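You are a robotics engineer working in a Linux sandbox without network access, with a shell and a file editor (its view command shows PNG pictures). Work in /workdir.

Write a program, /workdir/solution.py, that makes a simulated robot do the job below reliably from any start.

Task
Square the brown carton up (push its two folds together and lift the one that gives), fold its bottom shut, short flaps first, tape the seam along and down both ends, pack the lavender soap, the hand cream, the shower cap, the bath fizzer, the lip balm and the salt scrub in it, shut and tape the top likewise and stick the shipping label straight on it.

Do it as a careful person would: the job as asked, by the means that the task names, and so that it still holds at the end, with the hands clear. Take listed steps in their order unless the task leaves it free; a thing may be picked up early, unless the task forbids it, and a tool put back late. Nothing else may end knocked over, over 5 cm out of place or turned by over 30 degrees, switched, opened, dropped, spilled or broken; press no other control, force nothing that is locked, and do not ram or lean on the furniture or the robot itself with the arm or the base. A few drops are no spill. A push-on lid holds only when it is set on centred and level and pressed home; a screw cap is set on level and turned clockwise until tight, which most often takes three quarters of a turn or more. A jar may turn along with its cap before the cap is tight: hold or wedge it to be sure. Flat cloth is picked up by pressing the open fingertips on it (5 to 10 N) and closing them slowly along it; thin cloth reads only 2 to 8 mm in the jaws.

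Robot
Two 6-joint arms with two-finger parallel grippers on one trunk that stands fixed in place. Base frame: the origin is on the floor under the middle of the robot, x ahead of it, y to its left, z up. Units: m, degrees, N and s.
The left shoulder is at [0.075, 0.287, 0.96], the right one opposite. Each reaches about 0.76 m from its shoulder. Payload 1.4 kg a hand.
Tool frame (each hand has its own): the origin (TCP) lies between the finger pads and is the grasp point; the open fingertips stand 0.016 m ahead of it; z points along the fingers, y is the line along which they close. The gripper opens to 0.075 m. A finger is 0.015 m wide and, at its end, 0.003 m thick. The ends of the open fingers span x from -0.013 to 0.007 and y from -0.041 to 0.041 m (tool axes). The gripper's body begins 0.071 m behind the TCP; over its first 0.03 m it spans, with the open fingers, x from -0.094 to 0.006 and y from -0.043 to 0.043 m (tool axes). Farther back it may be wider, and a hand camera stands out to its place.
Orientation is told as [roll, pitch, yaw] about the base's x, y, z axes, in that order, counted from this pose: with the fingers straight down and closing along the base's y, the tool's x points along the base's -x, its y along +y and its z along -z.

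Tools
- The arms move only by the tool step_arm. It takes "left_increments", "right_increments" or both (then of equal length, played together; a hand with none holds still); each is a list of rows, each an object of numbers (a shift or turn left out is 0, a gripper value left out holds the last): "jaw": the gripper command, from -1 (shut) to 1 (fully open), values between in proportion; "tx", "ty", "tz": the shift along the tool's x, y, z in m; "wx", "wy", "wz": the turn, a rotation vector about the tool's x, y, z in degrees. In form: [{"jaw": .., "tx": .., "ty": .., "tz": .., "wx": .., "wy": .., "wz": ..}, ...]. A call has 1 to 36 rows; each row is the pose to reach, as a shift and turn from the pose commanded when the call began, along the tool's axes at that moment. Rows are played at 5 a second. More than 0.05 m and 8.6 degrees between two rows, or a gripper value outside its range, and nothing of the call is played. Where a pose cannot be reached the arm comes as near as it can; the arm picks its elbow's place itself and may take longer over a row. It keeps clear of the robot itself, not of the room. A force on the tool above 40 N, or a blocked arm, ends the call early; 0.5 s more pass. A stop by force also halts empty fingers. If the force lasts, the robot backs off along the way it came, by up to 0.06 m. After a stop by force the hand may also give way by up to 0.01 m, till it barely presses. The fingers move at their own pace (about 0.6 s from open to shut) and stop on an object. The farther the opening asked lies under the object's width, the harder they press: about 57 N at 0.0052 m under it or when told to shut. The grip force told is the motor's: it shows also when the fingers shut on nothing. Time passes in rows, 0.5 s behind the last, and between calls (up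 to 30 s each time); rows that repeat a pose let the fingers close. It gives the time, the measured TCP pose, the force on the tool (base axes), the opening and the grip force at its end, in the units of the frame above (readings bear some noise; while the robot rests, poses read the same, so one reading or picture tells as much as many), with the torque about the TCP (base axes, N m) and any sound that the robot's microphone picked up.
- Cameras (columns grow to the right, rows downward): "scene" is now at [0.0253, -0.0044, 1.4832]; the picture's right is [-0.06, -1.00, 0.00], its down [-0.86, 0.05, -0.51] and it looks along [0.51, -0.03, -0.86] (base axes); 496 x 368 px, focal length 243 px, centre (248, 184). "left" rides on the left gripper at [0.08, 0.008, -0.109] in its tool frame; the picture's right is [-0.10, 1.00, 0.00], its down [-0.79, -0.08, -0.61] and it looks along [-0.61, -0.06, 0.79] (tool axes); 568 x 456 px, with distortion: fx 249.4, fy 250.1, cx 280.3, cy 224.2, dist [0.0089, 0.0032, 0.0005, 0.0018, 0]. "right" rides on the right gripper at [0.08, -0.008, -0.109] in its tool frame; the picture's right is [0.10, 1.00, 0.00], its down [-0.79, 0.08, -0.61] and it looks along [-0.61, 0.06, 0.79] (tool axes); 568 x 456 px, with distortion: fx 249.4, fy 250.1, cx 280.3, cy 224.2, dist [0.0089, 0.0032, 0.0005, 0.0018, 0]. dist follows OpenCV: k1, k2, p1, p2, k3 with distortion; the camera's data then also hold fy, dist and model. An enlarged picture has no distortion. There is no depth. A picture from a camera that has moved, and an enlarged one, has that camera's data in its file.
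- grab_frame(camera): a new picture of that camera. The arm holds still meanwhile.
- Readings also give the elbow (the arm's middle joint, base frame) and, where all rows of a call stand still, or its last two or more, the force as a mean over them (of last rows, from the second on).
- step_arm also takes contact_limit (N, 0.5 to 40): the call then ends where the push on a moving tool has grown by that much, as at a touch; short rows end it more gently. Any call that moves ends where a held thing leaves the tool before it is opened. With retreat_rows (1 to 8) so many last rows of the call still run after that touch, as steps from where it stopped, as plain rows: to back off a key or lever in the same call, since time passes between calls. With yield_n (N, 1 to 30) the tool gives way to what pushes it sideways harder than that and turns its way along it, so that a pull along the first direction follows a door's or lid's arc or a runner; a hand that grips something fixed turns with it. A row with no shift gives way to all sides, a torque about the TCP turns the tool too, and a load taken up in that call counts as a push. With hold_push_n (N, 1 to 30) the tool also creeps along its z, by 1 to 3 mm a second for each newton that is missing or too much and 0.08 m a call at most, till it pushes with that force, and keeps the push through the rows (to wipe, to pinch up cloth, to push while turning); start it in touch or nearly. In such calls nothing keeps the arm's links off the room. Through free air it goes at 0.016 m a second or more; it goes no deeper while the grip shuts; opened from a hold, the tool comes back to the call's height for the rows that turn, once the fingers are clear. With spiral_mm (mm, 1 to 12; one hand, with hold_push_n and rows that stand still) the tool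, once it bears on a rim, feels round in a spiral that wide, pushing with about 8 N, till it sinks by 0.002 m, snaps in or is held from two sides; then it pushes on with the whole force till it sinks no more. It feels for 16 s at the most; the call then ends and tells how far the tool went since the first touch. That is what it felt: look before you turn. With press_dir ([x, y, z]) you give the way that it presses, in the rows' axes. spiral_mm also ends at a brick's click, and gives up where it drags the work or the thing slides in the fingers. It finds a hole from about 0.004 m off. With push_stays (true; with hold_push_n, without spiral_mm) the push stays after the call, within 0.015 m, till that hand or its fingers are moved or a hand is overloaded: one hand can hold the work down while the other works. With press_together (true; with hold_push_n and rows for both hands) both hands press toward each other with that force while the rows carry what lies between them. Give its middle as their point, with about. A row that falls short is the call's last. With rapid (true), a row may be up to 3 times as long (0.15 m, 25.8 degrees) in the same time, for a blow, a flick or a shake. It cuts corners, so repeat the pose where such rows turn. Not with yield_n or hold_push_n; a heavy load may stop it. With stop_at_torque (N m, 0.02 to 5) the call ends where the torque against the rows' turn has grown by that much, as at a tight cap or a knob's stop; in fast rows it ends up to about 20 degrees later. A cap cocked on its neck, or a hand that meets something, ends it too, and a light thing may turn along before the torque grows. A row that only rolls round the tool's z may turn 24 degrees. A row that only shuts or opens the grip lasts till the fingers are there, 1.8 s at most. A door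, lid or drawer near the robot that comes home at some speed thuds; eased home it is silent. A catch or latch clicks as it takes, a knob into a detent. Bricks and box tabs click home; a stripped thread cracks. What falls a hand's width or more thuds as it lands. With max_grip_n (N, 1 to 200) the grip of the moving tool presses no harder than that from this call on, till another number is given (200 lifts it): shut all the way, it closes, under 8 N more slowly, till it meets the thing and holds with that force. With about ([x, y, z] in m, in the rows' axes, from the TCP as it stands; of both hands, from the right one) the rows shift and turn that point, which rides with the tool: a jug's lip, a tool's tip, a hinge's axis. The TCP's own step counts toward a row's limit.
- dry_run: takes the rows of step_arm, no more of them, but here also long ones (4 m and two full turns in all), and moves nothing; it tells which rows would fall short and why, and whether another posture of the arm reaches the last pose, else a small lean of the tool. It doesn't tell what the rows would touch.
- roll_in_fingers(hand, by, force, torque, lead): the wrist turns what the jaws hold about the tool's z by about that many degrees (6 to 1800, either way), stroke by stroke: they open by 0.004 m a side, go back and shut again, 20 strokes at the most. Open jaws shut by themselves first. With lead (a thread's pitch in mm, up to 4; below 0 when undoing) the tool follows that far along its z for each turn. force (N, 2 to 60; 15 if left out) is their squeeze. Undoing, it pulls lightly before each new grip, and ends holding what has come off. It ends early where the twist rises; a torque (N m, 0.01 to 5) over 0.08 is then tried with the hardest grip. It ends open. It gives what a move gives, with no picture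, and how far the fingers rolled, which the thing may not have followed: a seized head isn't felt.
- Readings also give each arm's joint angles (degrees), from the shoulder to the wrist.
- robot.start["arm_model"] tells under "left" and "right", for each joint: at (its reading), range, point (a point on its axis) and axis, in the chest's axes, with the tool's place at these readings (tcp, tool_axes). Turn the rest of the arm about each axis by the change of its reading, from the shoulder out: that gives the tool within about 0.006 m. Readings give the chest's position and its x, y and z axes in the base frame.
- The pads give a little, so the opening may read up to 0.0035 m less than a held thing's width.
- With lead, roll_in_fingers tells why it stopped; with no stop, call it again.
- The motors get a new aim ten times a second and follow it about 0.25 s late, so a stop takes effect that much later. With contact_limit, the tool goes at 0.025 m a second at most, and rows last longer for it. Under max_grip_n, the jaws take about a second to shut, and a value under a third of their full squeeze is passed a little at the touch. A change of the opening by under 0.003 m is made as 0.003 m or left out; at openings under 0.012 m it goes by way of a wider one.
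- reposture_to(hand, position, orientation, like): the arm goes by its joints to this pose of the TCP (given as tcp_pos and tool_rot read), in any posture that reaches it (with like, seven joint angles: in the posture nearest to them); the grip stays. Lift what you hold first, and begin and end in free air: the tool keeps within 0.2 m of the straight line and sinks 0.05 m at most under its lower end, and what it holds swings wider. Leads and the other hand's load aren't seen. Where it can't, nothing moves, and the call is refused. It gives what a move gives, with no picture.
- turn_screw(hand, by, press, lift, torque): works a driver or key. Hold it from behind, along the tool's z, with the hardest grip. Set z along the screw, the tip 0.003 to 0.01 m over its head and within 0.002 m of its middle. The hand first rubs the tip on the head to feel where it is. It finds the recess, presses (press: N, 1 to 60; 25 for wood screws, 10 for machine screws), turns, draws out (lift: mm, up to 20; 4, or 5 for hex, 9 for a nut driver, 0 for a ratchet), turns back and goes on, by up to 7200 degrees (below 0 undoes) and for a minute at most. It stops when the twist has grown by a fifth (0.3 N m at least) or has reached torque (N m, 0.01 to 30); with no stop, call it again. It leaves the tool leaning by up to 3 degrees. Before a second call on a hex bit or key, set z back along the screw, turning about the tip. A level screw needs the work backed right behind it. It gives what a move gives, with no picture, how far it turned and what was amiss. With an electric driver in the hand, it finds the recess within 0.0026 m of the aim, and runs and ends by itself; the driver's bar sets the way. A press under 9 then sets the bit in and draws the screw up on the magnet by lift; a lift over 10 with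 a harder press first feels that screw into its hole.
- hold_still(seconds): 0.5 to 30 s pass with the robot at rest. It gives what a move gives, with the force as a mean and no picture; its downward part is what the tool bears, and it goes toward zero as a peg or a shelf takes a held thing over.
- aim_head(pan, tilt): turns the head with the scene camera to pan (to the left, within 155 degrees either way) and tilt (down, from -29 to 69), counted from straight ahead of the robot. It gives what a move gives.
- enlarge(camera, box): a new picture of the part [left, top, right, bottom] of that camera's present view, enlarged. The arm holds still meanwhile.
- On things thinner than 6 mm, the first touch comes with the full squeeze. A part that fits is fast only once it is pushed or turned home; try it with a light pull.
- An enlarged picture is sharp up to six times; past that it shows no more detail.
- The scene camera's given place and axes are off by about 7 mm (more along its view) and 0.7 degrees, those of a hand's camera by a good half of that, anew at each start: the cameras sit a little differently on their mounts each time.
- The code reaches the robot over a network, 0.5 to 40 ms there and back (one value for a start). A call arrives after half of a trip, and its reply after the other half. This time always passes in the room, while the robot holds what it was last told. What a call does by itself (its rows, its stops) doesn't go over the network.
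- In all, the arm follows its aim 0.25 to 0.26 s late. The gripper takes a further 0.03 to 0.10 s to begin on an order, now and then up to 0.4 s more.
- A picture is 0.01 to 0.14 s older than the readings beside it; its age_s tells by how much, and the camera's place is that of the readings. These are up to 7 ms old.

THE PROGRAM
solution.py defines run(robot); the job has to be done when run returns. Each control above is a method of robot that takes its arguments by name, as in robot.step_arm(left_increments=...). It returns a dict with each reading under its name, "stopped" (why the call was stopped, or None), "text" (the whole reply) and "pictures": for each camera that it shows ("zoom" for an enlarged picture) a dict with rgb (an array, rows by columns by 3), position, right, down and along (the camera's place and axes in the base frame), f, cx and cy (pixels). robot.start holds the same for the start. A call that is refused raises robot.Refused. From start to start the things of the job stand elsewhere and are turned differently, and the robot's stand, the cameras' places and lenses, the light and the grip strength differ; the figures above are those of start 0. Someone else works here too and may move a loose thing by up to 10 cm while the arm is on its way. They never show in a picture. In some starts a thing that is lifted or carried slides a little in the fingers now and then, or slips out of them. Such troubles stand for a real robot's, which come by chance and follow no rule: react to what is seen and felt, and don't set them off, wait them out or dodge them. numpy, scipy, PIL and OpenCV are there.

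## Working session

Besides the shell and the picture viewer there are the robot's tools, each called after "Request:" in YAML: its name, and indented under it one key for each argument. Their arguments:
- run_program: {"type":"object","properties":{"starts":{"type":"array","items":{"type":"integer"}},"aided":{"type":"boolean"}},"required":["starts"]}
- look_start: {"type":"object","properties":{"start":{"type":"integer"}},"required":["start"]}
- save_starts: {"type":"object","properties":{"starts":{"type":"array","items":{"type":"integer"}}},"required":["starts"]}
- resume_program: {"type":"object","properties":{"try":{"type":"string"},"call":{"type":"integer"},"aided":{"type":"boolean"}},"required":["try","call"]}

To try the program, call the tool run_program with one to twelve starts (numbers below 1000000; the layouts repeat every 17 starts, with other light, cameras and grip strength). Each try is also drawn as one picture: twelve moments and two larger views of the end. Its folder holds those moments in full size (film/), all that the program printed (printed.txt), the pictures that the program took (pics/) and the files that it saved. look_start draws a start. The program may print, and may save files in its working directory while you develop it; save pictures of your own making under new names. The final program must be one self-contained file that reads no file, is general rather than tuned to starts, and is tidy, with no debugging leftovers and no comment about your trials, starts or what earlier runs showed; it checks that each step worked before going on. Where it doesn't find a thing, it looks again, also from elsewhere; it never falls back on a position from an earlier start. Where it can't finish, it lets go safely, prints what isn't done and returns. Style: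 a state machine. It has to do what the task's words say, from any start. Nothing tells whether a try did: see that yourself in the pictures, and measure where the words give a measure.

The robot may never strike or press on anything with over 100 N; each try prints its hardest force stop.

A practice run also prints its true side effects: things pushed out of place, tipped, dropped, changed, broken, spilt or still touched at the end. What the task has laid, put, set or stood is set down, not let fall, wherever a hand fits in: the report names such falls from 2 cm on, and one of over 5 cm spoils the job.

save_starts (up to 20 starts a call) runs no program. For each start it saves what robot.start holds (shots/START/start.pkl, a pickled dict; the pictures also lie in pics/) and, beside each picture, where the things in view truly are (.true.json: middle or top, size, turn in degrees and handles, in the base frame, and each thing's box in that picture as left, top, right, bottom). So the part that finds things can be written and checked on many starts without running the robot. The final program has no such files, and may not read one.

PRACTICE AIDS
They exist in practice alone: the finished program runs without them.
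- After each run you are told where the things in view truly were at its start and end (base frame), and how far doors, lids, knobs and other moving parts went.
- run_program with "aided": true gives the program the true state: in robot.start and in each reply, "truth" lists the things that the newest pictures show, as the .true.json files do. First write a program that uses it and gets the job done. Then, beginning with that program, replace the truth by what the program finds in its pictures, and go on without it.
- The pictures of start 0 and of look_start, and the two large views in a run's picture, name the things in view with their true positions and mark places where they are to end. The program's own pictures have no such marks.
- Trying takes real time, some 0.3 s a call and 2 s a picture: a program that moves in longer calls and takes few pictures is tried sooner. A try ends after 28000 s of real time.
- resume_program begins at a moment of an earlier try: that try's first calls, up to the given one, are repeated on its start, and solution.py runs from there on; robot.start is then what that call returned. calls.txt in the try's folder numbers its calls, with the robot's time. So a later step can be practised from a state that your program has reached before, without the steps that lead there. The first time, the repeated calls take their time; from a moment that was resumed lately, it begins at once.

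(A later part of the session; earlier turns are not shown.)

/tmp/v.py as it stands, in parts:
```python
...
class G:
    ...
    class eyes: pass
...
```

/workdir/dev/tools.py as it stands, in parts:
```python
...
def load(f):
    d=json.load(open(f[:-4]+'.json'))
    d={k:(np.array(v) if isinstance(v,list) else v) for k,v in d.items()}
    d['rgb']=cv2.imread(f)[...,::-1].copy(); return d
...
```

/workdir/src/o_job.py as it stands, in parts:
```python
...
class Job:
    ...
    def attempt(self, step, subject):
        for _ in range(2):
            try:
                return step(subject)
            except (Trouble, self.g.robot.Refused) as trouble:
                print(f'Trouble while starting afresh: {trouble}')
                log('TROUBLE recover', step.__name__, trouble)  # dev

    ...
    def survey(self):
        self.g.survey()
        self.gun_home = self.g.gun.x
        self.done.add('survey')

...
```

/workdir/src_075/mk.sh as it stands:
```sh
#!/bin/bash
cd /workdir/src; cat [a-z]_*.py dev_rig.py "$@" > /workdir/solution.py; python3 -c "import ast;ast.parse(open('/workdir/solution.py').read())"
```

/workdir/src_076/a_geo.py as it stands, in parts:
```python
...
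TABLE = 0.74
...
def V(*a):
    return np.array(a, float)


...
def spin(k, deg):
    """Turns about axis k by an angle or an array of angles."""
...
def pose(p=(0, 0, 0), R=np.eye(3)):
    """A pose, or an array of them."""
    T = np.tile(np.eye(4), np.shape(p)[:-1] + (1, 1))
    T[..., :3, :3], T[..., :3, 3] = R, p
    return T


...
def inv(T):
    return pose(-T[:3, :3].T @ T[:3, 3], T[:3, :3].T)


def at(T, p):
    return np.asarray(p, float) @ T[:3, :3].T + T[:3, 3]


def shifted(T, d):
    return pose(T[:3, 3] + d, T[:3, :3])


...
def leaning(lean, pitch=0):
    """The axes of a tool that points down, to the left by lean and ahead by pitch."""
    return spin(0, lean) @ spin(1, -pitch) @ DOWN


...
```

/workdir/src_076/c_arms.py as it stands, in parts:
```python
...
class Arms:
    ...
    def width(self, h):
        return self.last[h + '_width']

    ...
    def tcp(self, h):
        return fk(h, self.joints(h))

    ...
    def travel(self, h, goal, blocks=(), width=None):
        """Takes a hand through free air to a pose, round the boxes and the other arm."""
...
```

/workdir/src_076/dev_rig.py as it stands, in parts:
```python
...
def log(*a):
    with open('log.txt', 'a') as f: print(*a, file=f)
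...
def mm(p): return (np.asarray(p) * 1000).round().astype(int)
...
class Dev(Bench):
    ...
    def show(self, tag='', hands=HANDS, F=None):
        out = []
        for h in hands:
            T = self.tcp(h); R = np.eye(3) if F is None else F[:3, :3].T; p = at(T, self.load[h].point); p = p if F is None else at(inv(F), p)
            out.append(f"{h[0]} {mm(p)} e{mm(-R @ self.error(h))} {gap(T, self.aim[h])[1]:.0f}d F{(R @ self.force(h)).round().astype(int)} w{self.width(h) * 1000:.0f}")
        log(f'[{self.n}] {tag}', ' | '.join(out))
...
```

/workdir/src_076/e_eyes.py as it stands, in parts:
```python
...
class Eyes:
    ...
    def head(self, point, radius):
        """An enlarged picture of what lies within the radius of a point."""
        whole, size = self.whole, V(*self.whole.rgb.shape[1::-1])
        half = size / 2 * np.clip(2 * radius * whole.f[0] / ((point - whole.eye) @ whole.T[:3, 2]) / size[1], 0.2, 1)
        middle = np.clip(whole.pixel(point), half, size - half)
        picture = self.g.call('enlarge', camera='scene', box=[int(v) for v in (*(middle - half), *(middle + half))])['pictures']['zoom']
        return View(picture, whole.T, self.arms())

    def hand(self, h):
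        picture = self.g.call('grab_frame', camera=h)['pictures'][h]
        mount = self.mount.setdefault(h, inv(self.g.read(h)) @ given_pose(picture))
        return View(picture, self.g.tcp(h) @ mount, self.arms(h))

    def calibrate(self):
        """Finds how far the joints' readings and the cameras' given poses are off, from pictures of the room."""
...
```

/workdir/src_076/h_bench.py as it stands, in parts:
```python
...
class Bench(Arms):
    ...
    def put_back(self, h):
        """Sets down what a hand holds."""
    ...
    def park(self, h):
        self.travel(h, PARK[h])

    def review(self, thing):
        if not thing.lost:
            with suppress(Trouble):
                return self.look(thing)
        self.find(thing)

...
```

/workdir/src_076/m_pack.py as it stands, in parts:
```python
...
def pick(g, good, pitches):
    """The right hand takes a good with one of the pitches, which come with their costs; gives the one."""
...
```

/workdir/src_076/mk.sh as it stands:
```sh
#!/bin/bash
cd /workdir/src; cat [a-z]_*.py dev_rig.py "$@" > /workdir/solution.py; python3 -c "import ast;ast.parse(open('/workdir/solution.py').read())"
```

```bash
cd /workdir/src && cp dev/ed.py /tmp/ed.py 2>/dev/null; ls /tmp/ed.py || cp /workdir/dev/ed.py /tmp/ed.py; cat > x4.py <<'EOF'
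MODE = {'deep': False}
_grasp = good_grasp
def good_grasp(good, way, lean, pitch):
    T = _grasp(good, way, lean, pitch)
    return shifted(T, -Z * max(0, good.size[2] - 0.025)) if MODE['deep'] else T
def trial(g, job):
    g.strict = False
    job.calibrate(); job.survey()
    start = int(os.getcwd().split('start')[-1])
    hard = {0: 25, 2: 35, 6: 45, 5: 200}.get(start, 30)
    grip = g.grip
    def regrip(h, width, rows=4, force=200):
        grip(h, width, rows, MODE['force'] if force == 12 else force)
    g.grip = regrip
    def rel(good, tag):
        g.fresh = []; g.eyes.hand('right')
        t = {t['name']: t for t in g.fresh}.get(good.name)
        log(f'   [{g.n}] t {g.last["t"]:.1f} {tag}', 'ff', g.last['right_finger_force'], 'w', mm(g.width('right')), None if t is None else (mm(at(inv(g.tcp('right')), V(*t['centre']))), {k: v for k, v in t.items() if k not in ('name', 'centre', 'box', 'size')}))
    rounds = [(True, hard), (False, 12)]
    for MODE['deep'], MODE['force'] in (rounds if start in (0, 2) else rounds[::-1]):
        for good in g.goods:
            if good.lost: continue
            log('=====', good.name, MODE)
            try:
                pick(g, good, good.handy | good.awkward)
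                rel(good, 'lifted')
                g.travel('right', pose([0.36, -0.02, 0.95], spin(2, 28) @ leaning(-10, 20)))
                rel(good, 'high')
                g.travel('right', shifted(g.load['right'].home, 0.06 * Z))
                rel(good, 'back')
                g.put_back('right')
            except (Trouble, g.robot.Refused) as trouble:
                log('TROUBLE', trouble); g.show()
                job.attempt(g.let_go, 'right'); job.attempt(g.park, 'right')
                g.fresh = []; g.eyes.head(V(.42, -.2, TABLE), .25)
                log('   lies', [t for t in g.fresh if t['name'] == good.name])
                with suppress(Trouble): g.review(good)
    g.park('right')
EOF
./mk.sh x4.py; sed -n 1,200p e_eyes.py | grep -n "def \|class "
```

```text
/tmp/ed.py
3:class View:
6:    def __init__(self, picture, T, arms):
15:    def pixel(self, P):
19:    def ray(self, uv):
22:    def shows(self, P, margin=0.007):
30:    def edges(self):
44:    def match(self, P, along, blur):
54:    def tinted(self, P, paint, blur):
64:    def colour(self, P):
68:    def features(self):
75:def given_pose(picture):
80:def nudge(v):
84:def differ(A, B):
89:def find_tracks(found, P, slack):
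124:def triangulate(P, spot, xy):
134:def adjust(model, x, spread, tolerances, camera, spot, xy):
139:    def spread_out(D, index):
178:class Eyes:
181:    def __init__(self, g):
187:    def arms(self, bare=None):
190:    def head(self, point, radius):
198:    def hand(self, h):
```

Request:
run_program:
  starts: [0,2,6,5]
  aided: true

```text
start 0: the program ran to its end; ended at 355 s after 277 calls; force stops 0; side effects: none; picture: runs/077_start0/film.png
truly, at the start (base frame, m): lavender soap middle [0.606, -0.259, 0.758], turned 125.0 degrees; brown carton inside top [0.436, 0.133, 0.818], turned -69.0 degrees; hand cream middle [0.526, -0.292, 0.759], turned 119.0 degrees; shower cap middle [0.464, -0.354, 0.757], turned 125.0 degrees; bath fizzer middle [0.403, -0.256, 0.762], turned 119.0 degrees; lip balm middle [0.471, -0.204, 0.754], turned 122.0 degrees; salt scrub middle [0.547, -0.172, 0.762], turned 122.0 degrees; brown carton left bottom flap middle [0.386, 0.151, 0.748], turned to 0.0 degrees (shut 90.0, open 0.0); brown carton front bottom flap middle [0.395, 0.117, 0.742], turned to 0.0 degrees (shut 90.0, open 0.0); brown carton back bottom flap middle [0.449, -0.023, 0.751], turned to 0.0 degrees (shut 90.0, open 0.0); brown carton left wall middle [0.465, 0.182, 0.748], turned to 2.0 degrees (shut 90.0, open 0.0); brown carton right bottom flap middle [0.465, -0.054, 0.744], turned to -0.0 degrees (shut 90.0, open 0.0); brown carton back wall middle [0.532, 0.01, 0.751], turned to 178.0 degrees (shut 90.0, open 0.0); brown carton right wall middle [0.545, -0.023, 0.744], turned to 2.0 degrees (shut 90.0, open 0.0); brown carton left top flap middle [0.545, 0.213, 0.748], turned to 0.0 degrees (shut 90.0, open 0.0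); gift tray middle [0.507, -0.262, 0.745], turned 122.0 degrees
truly, at the end (base frame, m): brown carton middle [0.478, 0.149, 0.742], turned -69.0 degrees; lavender soap middle [0.61, -0.258, 0.758], turned 124.0 degrees; brown carton inside top [0.436, 0.133, 0.818], turned -69.0 degrees; hand cream middle [0.527, -0.292, 0.759], turned 119.0 degrees; shower cap middle [0.464, -0.348, 0.757], turned 124.0 degrees; bath fizzer middle [0.404, -0.257, 0.762], turned 120.0 degrees; lip balm middle [0.47, -0.202, 0.754], turned 122.0 degrees; salt scrub middle [0.55, -0.173, 0.762], turned 124.0 degrees; shipping label middle [0.653, 0.327, 0.815], turned -89.0 degrees
truly, parts that move: brown carton left bottom flap turns from 90 (shut) to 0 (open) degrees: 0 at the start, 0 to 0 on the way, 0 at the end; brown carton front bottom flap turns from 90 (shut) to 0 (open) degrees: 0 at the start, 0 to 0 on the way, 0 at the end; brown carton back bottom flap turns from 90 (shut) to 0 (open) degrees: 0 at the start, 0 to 0 on the way, 0 at the end; brown carton left wall turns from 90 (shut) to 0 (open) degrees: 2 at the start, 2 to 2 on the way, 2 at the end; brown carton right bottom flap turns from 90 (shut) to 0 (open) degrees: -0 at the start, -0 to -0 on the way, -0 at the end; brown carton back wall turns from 90 (shut) to 0 (open) degrees: 178 at the start, 178 to 178 on the way, 178 at the end; brown carton right wall turns from 90 (shut) to 0 (open) degrees: 2 at the start, 2 to 2 on the way, 2 at the end; brown carton left top flap turns from 90 (shut) to 0 (open) degrees: 0 at the start, 0 to 0 on the way, 0 at the end

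start 2: the program ran to its end; ended at 349 s after 283 calls; force stops 0; side effects: none; picture: runs/077_start2/film.png
truly, at the start (base frame, m): lavender soap middle [0.496, -0.318, 0.758], turned 63.0 degrees; brown carton inside top [0.405, 0.276, 0.818], turned -112.0 degrees; hand cream middle [0.43, -0.262, 0.759], turned 57.0 degrees; shower cap middle [0.347, -0.237, 0.757], turned 63.0 degrees; bath fizzer middle [0.405, -0.138, 0.762], turned 57.0 degrees; lip balm middle [0.482, -0.173, 0.754], turned 60.0 degrees; salt scrub middle [0.546, -0.226, 0.762], turned 60.0 degrees; shipping label middle [0.593, 0.422, 0.815], turned -98.0 degrees; brown carton back bottom flap middle [0.308, 0.154, 0.751], turned to 0.0 degrees (shut 90.0, open 0.0); brown carton front bottom flap middle [0.364, 0.293, 0.742], turned to 0.0 degrees (shut 90.0, open 0.0); brown carton back wall middle [0.391, 0.121, 0.751], turned to 178.0 degrees (shut 90.0, open 0.0); brown carton left bottom flap middle [0.381, 0.324, 0.748], turned to 0.0 degrees (shut 90.0, open 0.0); brown carton left wall middle [0.46, 0.292, 0.748], turned to 2.0 degrees (shut 90.0, open 0.0); brown carton right wall middle [0.377, 0.088, 0.744], turned to 2.0 degrees (shut 90.0, open 0.0); brown carton back top flap middle [0.473, 0.087, 0.751], turned to 0.0 degrees (shut 90.0, open 0.0); brown carton front top flap middle [0.529, 0.226, 0.742], turned to 0.0 degrees (shut 90.0, open 0.0)
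truly, at the end (base frame, m): lavender soap middle [0.495, -0.299, 0.758], turned 61.0 degrees; brown carton inside top [0.405, 0.276, 0.818], turned -112.0 degrees; hand cream middle [0.431, -0.265, 0.759], turned 58.0 degrees; shower cap middle [0.356, -0.235, 0.757], turned 62.0 degrees; bath fizzer middle [0.409, -0.14, 0.762], turned 58.0 degrees; lip balm middle [0.484, -0.176, 0.754], turned 59.0 degrees; salt scrub middle [0.55, -0.23, 0.762], turned 63.0 degrees; shipping label middle [0.593, 0.422, 0.815], turned -98.0 degrees; red tape gun middle [0.387, 0.587, 0.769], turned 5.0 degrees
truly, parts that move: brown carton back bottom flap turns from 90 (shut) to 0 (open) degrees: 0 at the start, 0 to 0 on the way, 0 at the end; brown carton front bottom flap turns from 90 (shut) to 0 (open) degrees: 0 at the start, 0 to 0 on the way, 0 at the end; brown carton back wall turns from 90 (shut) to 0 (open) degrees: 178 at the start, 178 to 178 on the way, 178 at the end; brown carton left bottom flap turns from 90 (shut) to 0 (open) degrees: 0 at the start, 0 to 0 on the way, 0 at the end; brown carton left wall turns from 90 (shut) to 0 (open) degrees: 2 at the start, 2 to 2 on the way, 2 at the end; brown carton right wall turns from 90 (shut) to 0 (open) degrees: 2 at the start, 2 to 2 on the way, 2 at the end; brown carton back top flap turns from 90 (shut) to 0 (open) degrees: 0 at the start, 0 to 0 on the way, 0 at the end; brown carton front top flap turns from 90 (shut) to 0 (open) degrees: 0 at the start, 0 to 0 on the way, 0 at the end

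start 6: the program ran to its end; ended at 348 s after 269 calls; force stops 0; side effects: pc cream broken; pc cap broken; picture: runs/077_start6/film.png
truly, at the start (base frame, m): lavender soap middle [0.429, -0.475, 0.758], turned 25.0 degrees; brown carton inside top [0.407, 0.117, 0.818], turned -112.0 degrees; hand cream middle [0.411, -0.39, 0.759], turned 19.0 degrees; shower cap middle [0.36, -0.319, 0.757], turned 25.0 degrees; bath fizzer middle [0.466, -0.276, 0.762], turned 19.0 degrees; lip balm middle [0.506, -0.351, 0.754], turned 22.0 degrees; salt scrub middle [0.525, -0.432, 0.762], turned 22.0 degrees; shipping label middle [0.64, 0.229, 0.815], turned -69.0 degrees; brown carton back bottom flap middle [0.31, -0.006, 0.751], turned to 0.0 degrees (shut 90.0, open 0.0); brown carton right bottom flap middle [0.3, -0.04, 0.744], turned to -0.0 degrees (shut 90.0, open 0.0); brown carton front bottom flap middle [0.366, 0.133, 0.742], turned to 0.0 degrees (shut 90.0, open 0.0); brown carton left bottom flap middle [0.383, 0.164, 0.748], turned to 0.0 degrees (shut 90.0, open 0.0); brown carton back wall middle [0.392, -0.039, 0.751], turned to 178.0 degrees (shut 90.0, open 0.0); brown carton right wall middle [0.379, -0.072, 0.744], turned to 2.0 degrees (shut 90.0, open 0.0); gift tray middle [0.443, -0.377, 0.745], turned 22.0 degrees; brown carton left wall middle [0.462, 0.133, 0.748], turned to 2.0 degrees (shut 90.0, open 0.0)
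truly, at the end (base frame, m): brown carton middle [0.448, 0.1, 0.742], turned -112.0 degrees; lavender soap middle [0.429, -0.475, 0.758], turned 26.0 degrees; brown carton inside top [0.407, 0.117, 0.818], turned -112.0 degrees; hand cream middle [0.412, -0.389, 0.759], turned 20.0 degrees; shower cap middle [0.358, -0.317, 0.757], turned 26.0 degrees; bath fizzer middle [0.467, -0.277, 0.762], turned 20.0 degrees; lip balm middle [0.506, -0.353, 0.754], turned 21.0 degrees; salt scrub middle [0.523, -0.435, 0.762], turned 22.0 degrees; shipping label middle [0.64, 0.229, 0.815], turned -69.0 degrees
truly, parts that move: brown carton back bottom flap turns from 90 (shut) to 0 (open) degrees: 0 at the start, 0 to 0 on the way, 0 at the end; brown carton right bottom flap turns from 90 (shut) to 0 (open) degrees: -0 at the start, -0 to -0 on the way, -0 at the end; brown carton front bottom flap turns from 90 (shut) to 0 (open) degrees: 0 at the start, 0 to 0 on the way, 0 at the end; brown carton left bottom flap turns from 90 (shut) to 0 (open) degrees: 0 at the start, 0 to 0 on the way, 0 at the end; brown carton back wall turns from 90 (shut) to 0 (open) degrees: 178 at the start, 178 to 178 on the way, 178 at the end; brown carton right wall turns from 90 (shut) to 0 (open) degrees: 2 at the start, 2 to 2 on the way, 2 at the end; brown carton left wall turns from 90 (shut) to 0 (open) degrees: 2 at the start, 2 to 2 on the way, 2 at the end; brown carton right top flap turns from 90 (shut) to 0 (open) degrees: -0 at the start, -0 to -0 on the way, -0 at the end

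start 5: the program ran to its end; ended at 344 s after 262 calls; force stops 0; side effects: pc cream broken; pc cap broken; picture: runs/077_start5/film.png
truly, at the start (base frame, m): lavender soap middle [0.514, -0.363, 0.758], turned 75.0 degrees; brown carton inside top [0.406, 0.161, 0.818], turned -98.0 degrees; hand cream middle [0.438, -0.322, 0.759], turned 69.0 degrees; shower cap middle [0.351, -0.314, 0.757], turned 75.0 degrees; bath fizzer middle [0.387, -0.205, 0.762], turned 69.0 degrees; lip balm middle [0.47, -0.224, 0.754], turned 72.0 degrees; salt scrub middle [0.544, -0.262, 0.762], turned 72.0 degrees; shipping label middle [0.637, 0.308, 0.815], turned -78.0 degrees; brown carton back bottom flap middle [0.34, 0.019, 0.751], turned to 0.0 degrees (shut 90.0, open 0.0); brown carton front bottom flap middle [0.362, 0.167, 0.742], turned to 0.0 degrees (shut 90.0, open 0.0); brown carton right bottom flap middle [0.339, -0.016, 0.744], turned to -0.0 degrees (shut 90.0, open 0.0); brown carton left bottom flap middle [0.371, 0.202, 0.748], turned to 0.0 degrees (shut 90.0, open 0.0); brown carton back wall middle [0.428, 0.006, 0.751], turned to 178.0 degrees (shut 90.0, open 0.0); brown carton right wall middle [0.423, -0.029, 0.744], turned to 2.0 degrees (shut 90.0, open 0.0); brown carton left wall middle [0.455, 0.189, 0.748], turned to 2.0 degrees (shut 90.0, open 0.0); brown carton back top flap middle [0.516, -0.006, 0.751], turned to 0.0 degrees (shut 90.0, open 0.0)
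truly, at the end (base frame, m): brown carton middle [0.444, 0.157, 0.746], turned -96.0 degrees; lavender soap middle [0.511, -0.363, 0.758], turned 73.0 degrees; brown carton inside top [0.4, 0.159, 0.822], turned -96.0 degrees; hand cream middle [0.437, -0.322, 0.759], turned 69.0 degrees; shower cap middle [0.351, -0.315, 0.757], turned 74.0 degrees; bath fizzer middle [0.388, -0.208, 0.762], turned 69.0 degrees; lip balm middle [0.428, -0.24, 0.754], turned 70.0 degrees; salt scrub middle [0.367, -0.114, 0.762], turned -157.0 degrees; shipping label middle [0.637, 0.308, 0.815], turned -78.0 degrees
truly, parts that move: brown carton back bottom flap turns from 90 (shut) to 0 (open) degrees: 0 at the start, 0 to 0.3 on the way, 0.3 at the end; brown carton front bottom flap turns from 90 (shut) to 0 (open) degrees: 0 at the start, 0 to 0 on the way, -0 at the end; brown carton right bottom flap turns from 90 (shut) to 0 (open) degrees: -0 at the start, -0 to 0.1 on the way, 0.1 at the end; brown carton left bottom flap turns from 90 (shut) to 0 (open) degrees: 0 at the start, 0 to 0.1 on the way, 0.1 at the end; brown carton back wall turns from 90 (shut) to 0 (open) degrees: 178 at the start, 178 to 178 on the way, 178 at the end; brown carton right wall turns from 90 (shut) to 0 (open) degrees: 2 at the start, 2 to 2 on the way, 2 at the end; brown carton left wall turns from 90 (shut) to 0 (open) degrees: 2 at the start, 2 to 2 on the way, 2 at the end; brown carton back top flap turns from 90 (shut) to 0 (open) degrees: 0 at the start, 0 to 0 on the way, 0 at the end
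```

```bash
cd /workdir; for s in 0 2 6 5; do echo "START $s"; awk '/=====/{p=1} p' runs/077_start$s/log.txt | grep -v "choose\|see \|^[a-z].*(.*,.*)$" | sed -e 's/array//; s/{.*yaw.: \([-0-9.]*\).*}/yaw \1/' | cut -c1-150 | awk '/=====/{printf "\n%s", $0; next} {gsub(/  +/," "); printf " |%s", $0}' | sed -e "s/{'deep': //; s/'force': //; s/ e\[[^]]*\] [0-9]*d F\[[^]]*\]//g; s/yaw [-0-9.]*//g" | cut -c1-420; echo; done
```

```text
START 0

===== lavender soap True, 25} |[73] grip r [26 1 -7] w49 | [75] t 93.6 lifted ff 21.3 w 49 (([19, 2, -2]), ) | [77] t 96.6 high ff 21.5 w 48 (([24, 1, 4]), ) | [79] t 99.7 back ff 21.3 w 48 (([18, 1, 0]), )
===== hand cream True, 25} |[92] grip r [ 9 -1 -11] w30 | [94] t 117.3 lifted ff 22.7 w 30 (([6, 1, 3]), ) | [96] t 120.3 high ff 22.6 w 30 (([10, 1, 8]), ) | [98] t 123.3 back ff 22.3 w 30 (([6, 0, 4]), )
===== shower cap True, 25} |[110] grip r [-4 1 -5] w44 | [112] t 139.9 lifted ff 21.2 w 44 (([-9, 0, 17]), ) | [114] t 142.9 high ff 20.8 w 44 (([-6, 1, 17]), ) | [116] t 145.9 back ff 21.3 w 44 (([-9, 0, 16]), )
===== bath fizzer True, 25} |[127] grip r [ -1 0 -13] w41 | [129] t 160.9 lifted ff 22.5 w 41 (([-1, 2, 4]), ) | [131] t 164.1 high ff 22.5 w 41 (([2, 2, 4]), ) | [133] t 167.3 back ff 22.3 w 41 (([0, 1, 4]), )
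===== lip balm True, 25} |[144] grip r [ 1 1 -9] w39 | [146] t 183.8 lifted ff 22.1 w 39 (([ 0, -2, 7]), ) | [148] t 185.8 high ff 21.9 w 39 (([2, 0, 9]), ) | [150] t 187.8 back ff 22.0 w 39 (([ 1, -2, 7]), )
===== salt scrub True, 25} |[161] grip r [ 0 2 -14] w46 | [163] t 205.4 lifted ff 22.3 w 46 (([1, 1, 2]), ) | [165] t 209.4 high ff 22.3 w 46 (([2, 1, 6]), ) | [167] t 213.4 back ff 22.4 w 46 (([-1, 2, 3]), )
===== lavender soap False, 12} |[178] grip r [26 1 -4] w50 | [180] t 228.6 lifted ff 13.6 w 48 (([22, 2, 14]), ) | [182] t 231.6 high ff 13.4 w 48 (([26, 1, 18]), ) | [184] t 234.6 back ff 13.2 w 48 (([20, 1, 14]), )
===== hand cream False, 12} |[195] grip r [10 1 -4] w31 | [197] t 248.8 lifted ff 7.5 w 31 (([10, 2, 9]), ) | [199] t 251.8 high ff 8.2 w 31 (([12, 1, 13]), ) | [201] t 254.8 back ff 8.3 w 31 (([8, 2, 9]), )
===== shower cap False, 12} |[212] grip r [-7 0 -4] w44 | [214] t 269.4 lifted ff 9.5 w 44 (([-9, 1, 18]), ) | [216] t 272.4 high ff 10.6 w 44 (([-6, 1, 19]), ) | [218] t 275.4 back ff 10.2 w 44 (([-9, 1, 19]), )
===== bath fizzer False, 12} |[229] grip r [-2 0 -1] w42 | [231] t 290.4 lifted ff 8.1 w 42 (([-3, 1, 14]), ) | [233] t 293.7 high ff 7.7 w 42 (([ 0, 1, 16]), ) | [235] t 296.9 back ff 8.3 w 42 (([-1, 0, 15]), )
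===== lip balm False, 12} |[247] grip r [ 1 0 -9] w39 | [249] t 313.9 lifted ff 8.9 w 39 (([ 2, -2, 8]), ) | [251] t 315.8 high ff 9.3 w 39 (([4, 2, 9]), ) | [253] t 317.6 back ff 9.0 w 39 (([ 1, -2, 7]), )
===== salt scrub False, 12} |[264] grip r [3 1 0] w48 | [266] t 334.8 lifted ff 10.3 w 47 (([-3, 0, 18]), ) | [268] t 338.8 high ff 10.0 w 47 (([-1, -1, 21]), ) | [270] t 342.9 back ff 10.3 w 47 (([-4, 2, 17]), )

START 2

===== lavender soap True, 35} |[73] grip r [24 -1 -6] w48 | [75] t 92.2 lifted ff 29.2 w 48 (([17, 1, 7]), ) | [77] t 94.4 high ff 29.0 w 48 (([19, 3, 7]), ) | [79] t 96.6 back ff 29.3 w 48 (([17, 0, 6]), )
===== hand cream True, 35} |[90] grip r [10 2 -9] w30 | [92] t 110.6 lifted ff 31.3 w 30 (([ 7, -1, 3]), ) | [94] t 112.8 high ff 30.7 w 30 (([10, 3, 2]), ) | [96] t 115.0 back ff 30.5 w 30 (([8, 0, 2]), )
===== shower cap True, 35} |[107] grip r [-6 -1 -4] w43 | [109] t 129.7 lifted ff 29.9 w 43 (([-7, -1, 17]), ) | [111] t 131.9 high ff 29.5 w 43 (([-7, 2, 14]), ) | [113] t 134.1 back ff 28.7 w 43 (([-7, -1, 19]), )
===== bath fizzer True, 35} |[125] grip r [ -2 0 -12] w41 | [127] t 152.8 lifted ff 30.3 w 41 (([-2, 1, 4]), ) | [129] t 155.4 high ff 30.6 w 41 (([1, 2, 4]), ) | [131] t 158.2 back ff 30.6 w 41 (([-1, 1, 5]), )
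===== lip balm True, 35} |[144] grip r [ 3 -1 -8] w39 | [146] t 175.7 lifted ff 32.0 w 39 (([0, 0, 8]), ) | [148] t 177.5 high ff 32.1 w 39 (([1, 2, 9]), ) | [150] t 179.3 back ff 32.0 w 39 (([-2, 0, 9]), )
===== salt scrub True, 35} |[162] grip r [ 0 -2 -13] w46 | [164] t 197.9 lifted ff 31.7 w 46 (([-2, -2, -1]), ) | [166] t 200.8 high ff 31.6 w 46 (([0, 3, 1]), ) | [168] t 203.6 back ff 31.9 w 46 (([-2, -1, -2]), )
===== lavender soap False, 12} |[180] grip r [24 2 -6] w50 | [182] t 221.0 lifted ff 13.1 w 50 (([22, -1, 6]), ) | [184] t 223.5 high ff 13.4 w 50 (([24, 1, 7]), ) | [186] t 226.0 back ff 13.1 w 50 (([22, -2, 6]), )
===== hand cream False, 12} |[200] grip r [12 1 -3] w31 | [202] t 244.8 lifted ff 8.6 w 31 (([10, -1, 9]), ) | [204] t 247.0 high ff 8.4 w 31 (([11, 2, 9]), ) | [206] t 249.2 back ff 8.2 w 31 (([10, 0, 10]), )
===== shower cap False, 12} |[217] grip r [-6 0 -3] w44 | [219] t 263.5 lifted ff 12.4 w 44 (([-7, 0, 17]), ) | [221] t 265.7 high ff 12.2 w 44 (([-5, 2, 18]), ) | [223] t 267.9 back ff 12.6 w 44 (([-5, -1, 20]), )
===== bath fizzer False, 12} |[234] grip r [ 0 2 -1] w42 | [236] t 285.0 lifted ff 9.5 w 42 (([-1, 1, 15]), ) | [238] t 287.6 high ff 9.8 w 42 (([ 1, 2, 15]), ) | [240] t 290.2 back ff 9.0 w 42 (([-1, 1, 15]), )
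===== lip balm False, 12} |[253] grip r [ 3 0 -8] w39 | [255] t 308.4 lifted ff 8.2 w 39 (([1, 1, 7]), ) | [257] t 310.2 high ff 8.5 w 39 (([4, 2, 8]), ) | [259] t 312.0 back ff 8.5 w 39 (([0, 0, 8]), )
===== salt scrub False, 12} |[270] grip r [2 3 0] w47 | [272] t 329.0 lifted ff 7.5 w 47 (([-1, 0, 16]), ) | [274] t 333.4 high ff 15.0 w 47 (([-1, 2, 18]), ) | [276] t 337.9 back ff 15.2 w 47 (([-2, 0, 17]), )

START 6

===== lavender soap False, 12} |[73] grip r [24 0 -5] w48 | [75] t 92.7 lifted ff 15.9 w 48 (([20, 0, 7]), ) | [77] t 95.6 high ff 15.1 w 48 (([23, 2, 9]), ) | [79] t 98.6 back ff 15.2 w 48 (([21, -2, 7]), )
===== hand cream False, 12} |[90] grip r [10 0 -4] w31 | [92] t 113.1 lifted ff 13.2 w 31 (([ 7, -1, 8]), ) | [94] t 115.8 high ff 13.1 w 31 (([11, 4, 10]), ) | [96] t 118.6 back ff 13.3 w 31 (([ 8, -1, 11]), )
===== shower cap False, 12} |[107] grip r [-8 0 -5] w44 | [109] t 133.1 lifted ff 11.2 w 44 (([-9, -1, 15]), ) | [111] t 135.7 high ff 10.9 w 44 (([-7, 2, 15]), ) | [113] t 138.3 back ff 10.3 w 44 (([-9, -1, 16]), )
===== bath fizzer False, 12} |[124] grip r [ 1 0 -2] w41 | [126] t 154.9 lifted ff 12.4 w 41 (([-2, 0, 14]), ) | [128] t 158.3 high ff 12.9 w 41 (([ 0, 2, 16]), ) | [130] t 161.7 back ff 12.4 w 41 (([-2, 0, 14]), )
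===== lip balm False, 12} |[142] grip r [ 1 0 -9] w39 | [144] t 178.8 lifted ff 15.1 w 39 (([-1, 0, 7]), ) | [146] t 181.4 high ff 14.7 w 39 (([2, 2, 9]), ) | [148] t 184.1 back ff 14.8 w 39 (([ 0, -1, 6]), )
===== salt scrub False, 12} |[159] grip r [ 1 1 -1] w47 | [161] t 202.0 lifted ff 8.5 w 47 (([-4, -1, 15]), ) | [163] t 206.8 high ff 8.3 w 47 (([-2, 2, 18]), ) | [165] t 211.6 back ff 8.5 w 47 (([-4, 0, 14]), )
===== lavender soap True, 45} |[176] grip r [ 23 1 -10] w48 | [178] t 229.3 lifted ff 41.1 w 48 (([23, -1, 3]), ) | [180] t 232.3 high ff 41.1 w 48 (([24, 3, 5]), ) | [182] t 235.3 back ff 40.8 w 48 (([22, -2, 2]), )
===== hand cream True, 45} | call 193 | heard: crack |[193] grip r [10 0 -8] w25 | [195] t 249.7 lifted ff 37.2 w 25 (([ 8, -1, 5]), ) | [197] t 252.7 high ff 37.6 w 25 (([10, 3, 6]), ) | [199] t 255.4 back ff 37.1 w 25 (([ 8, -1, 6]), )
===== shower cap True, 45} | call 210 | heard: crack |[210] grip r [-6 0 -6] w35 |TROUBLE the shower cap is not between the fingers |[210] l [116 608 988] w75 | r [ 351 -318 751] w35 | lies []
===== bath fizzer True, 45} |[221] grip r [ -1 1 -12] w40 | [223] t 285.1 lifted ff 43.4 w 40 (([0, 0, 4]), ) | [225] t 288.4 high ff 43.6 w 40 (([3, 2, 7]), ) | [227] t 291.8 back ff 43.1 w 40 (([1, 0, 4]), )
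===== lip balm True, 45} |[239] grip r [ 1 3 -9] w39 | [241] t 309.4 lifted ff 41.7 w 39 (([-2, 0, 7]), ) | [243] t 312.0 high ff 42.1 w 39 (([1, 3, 9]), ) | [245] t 314.7 back ff 41.5 w 39 (([-1, 1, 6]), )
===== salt scrub True, 45} |[256] grip r [ 0 0 -11] w46 | [258] t 330.1 lifted ff 42.1 w 46 (([-2, -1, 5]), ) | [260] t 333.1 high ff 42.1 w 46 (([1, 3, 8]), ) | [262] t 336.2 back ff 42.1 w 46 (([-1, 0, 5]), )

START 5

===== lavender soap False, 12} |[73] grip r [-24 1 -6] w48 | [75] t 92.4 lifted ff 7.9 w 48 (([23, 0, 6]), ) | [77] t 96.6 high ff 8.0 w 48 (([24, 0, 8]), ) | [79] t 100.8 back ff 8.5 w 48 (([23, 1, 5]), )
===== hand cream False, 12} |[90] grip r [11 -1 -3] w31 | [92] t 119.2 lifted ff 12.6 w 31 (([11, -1, 9]), ) | [94] t 121.5 high ff 12.3 w 31 (([11, 2, 9]), ) | [96] t 123.9 back ff 12.2 w 31 (([11, -1, 11]), )
===== shower cap False, 12} |[107] grip r [-7 0 -3] w44 | [109] t 138.1 lifted ff 12.4 w 44 (([-6, -1, 16]), ) | [111] t 140.9 high ff 12.4 w 44 (([-5, 2, 15]), ) | [113] t 143.9 back ff 12.9 w 44 (([-6, -1, 16]), )
===== bath fizzer False, 12} |[124] grip r [ 0 -1 -2] w42 | [126] t 160.4 lifted ff 8.4 w 42 (([-3, 0, 13]), ) | [128] t 162.8 high ff 8.9 w 42 (([ 0, 2, 14]), ) | [130] t 165.2 back ff 8.8 w 42 (([-3, 0, 14]), )
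===== lip balm False, 12} |TROUBLE the lip balm has moved |[139] l [ 97 627 989] w75 | r [ 469 -226 807] w62 | lies []
===== salt scrub False, 12} |[149] grip r [ 0 2 -1] w47 | [151] t 195.2 lifted ff 9.5 w 47 (([-1, 0, 14]), ) | call 152 | stopped in row 16 (right hand): the held thing left the tool; the commanded pose is now the measured one |TROUBLE something has slipped from the right hand |[152] l [ 97 627 989] w75 | r [407 -53 910] w18 | lies []
===== lavender soap True, 200} |[162] grip r [-23 1 -6] w47 | [164] t 216.3 lifted ff 52.5 w 47 (([25, 0, 6]), ) | [166] t 220.7 high ff 52.6 w 47 (([25, 2, 8]), ) | [168] t 225.1 back ff 53.3 w 47 (([24, 2, 6]), )
===== hand cream True, 200} | call 179 | heard: crack |[179] grip r [10 -1 -8] w25 | [181] t 243.5 lifted ff 53.0 w 25 (([ 9, -1, 5]), ) | [183] t 245.9 high ff 53.3 w 25 (([10, 2, 5]), ) | [185] t 248.3 back ff 52.9 w 25 (([9, 0, 5]), )
===== shower cap True, 200} | call 198 | heard: crack |[198] grip r [-7 -1 -6] w38 | [200] t 264.1 lifted ff 44.1 w 38 (([-8, -1, 13]), ) | [202] t 266.8 high ff 43.7 w 38 (([-6, 1, 16]), ) | [204] t 269.6 back ff 43.7 w 38 (([-7, 0, 17]), )
===== bath fizzer True, 200} |[215] grip r [ -1 0 -11] w40 | [217] t 286.4 lifted ff 52.0 w 40 (([-2, 1, 5]), ) | [219] t 288.6 high ff 52.2 w 40 (([1, 2, 4]), ) | [221] t 290.7 back ff 52.6 w 40 (([-2, 0, 5]), )
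===== lip balm True, 200} |[232] grip r [ 0 0 -8] w39 | [234] t 305.6 lifted ff 51.3 w 38 (([1, 1, 8]), ) | [236] t 308.8 high ff 51.8 w 38 (([2, 1, 9]), ) | [238] t 312.0 back ff 51.7 w 38 (([ 0, 0, 10]), )
===== salt scrub True, 200} |[249] grip r [ 1 0 -12] w45 | [251] t 328.9 lifted ff 52.2 w 45 (([-1, -1, 2]), ) | [253] t 330.7 high ff 52.2 w 45 (([1, 0, 3]), ) | [255] t 332.6 back ff 52.4 w 45 (([-1, -2, 3]), )
```

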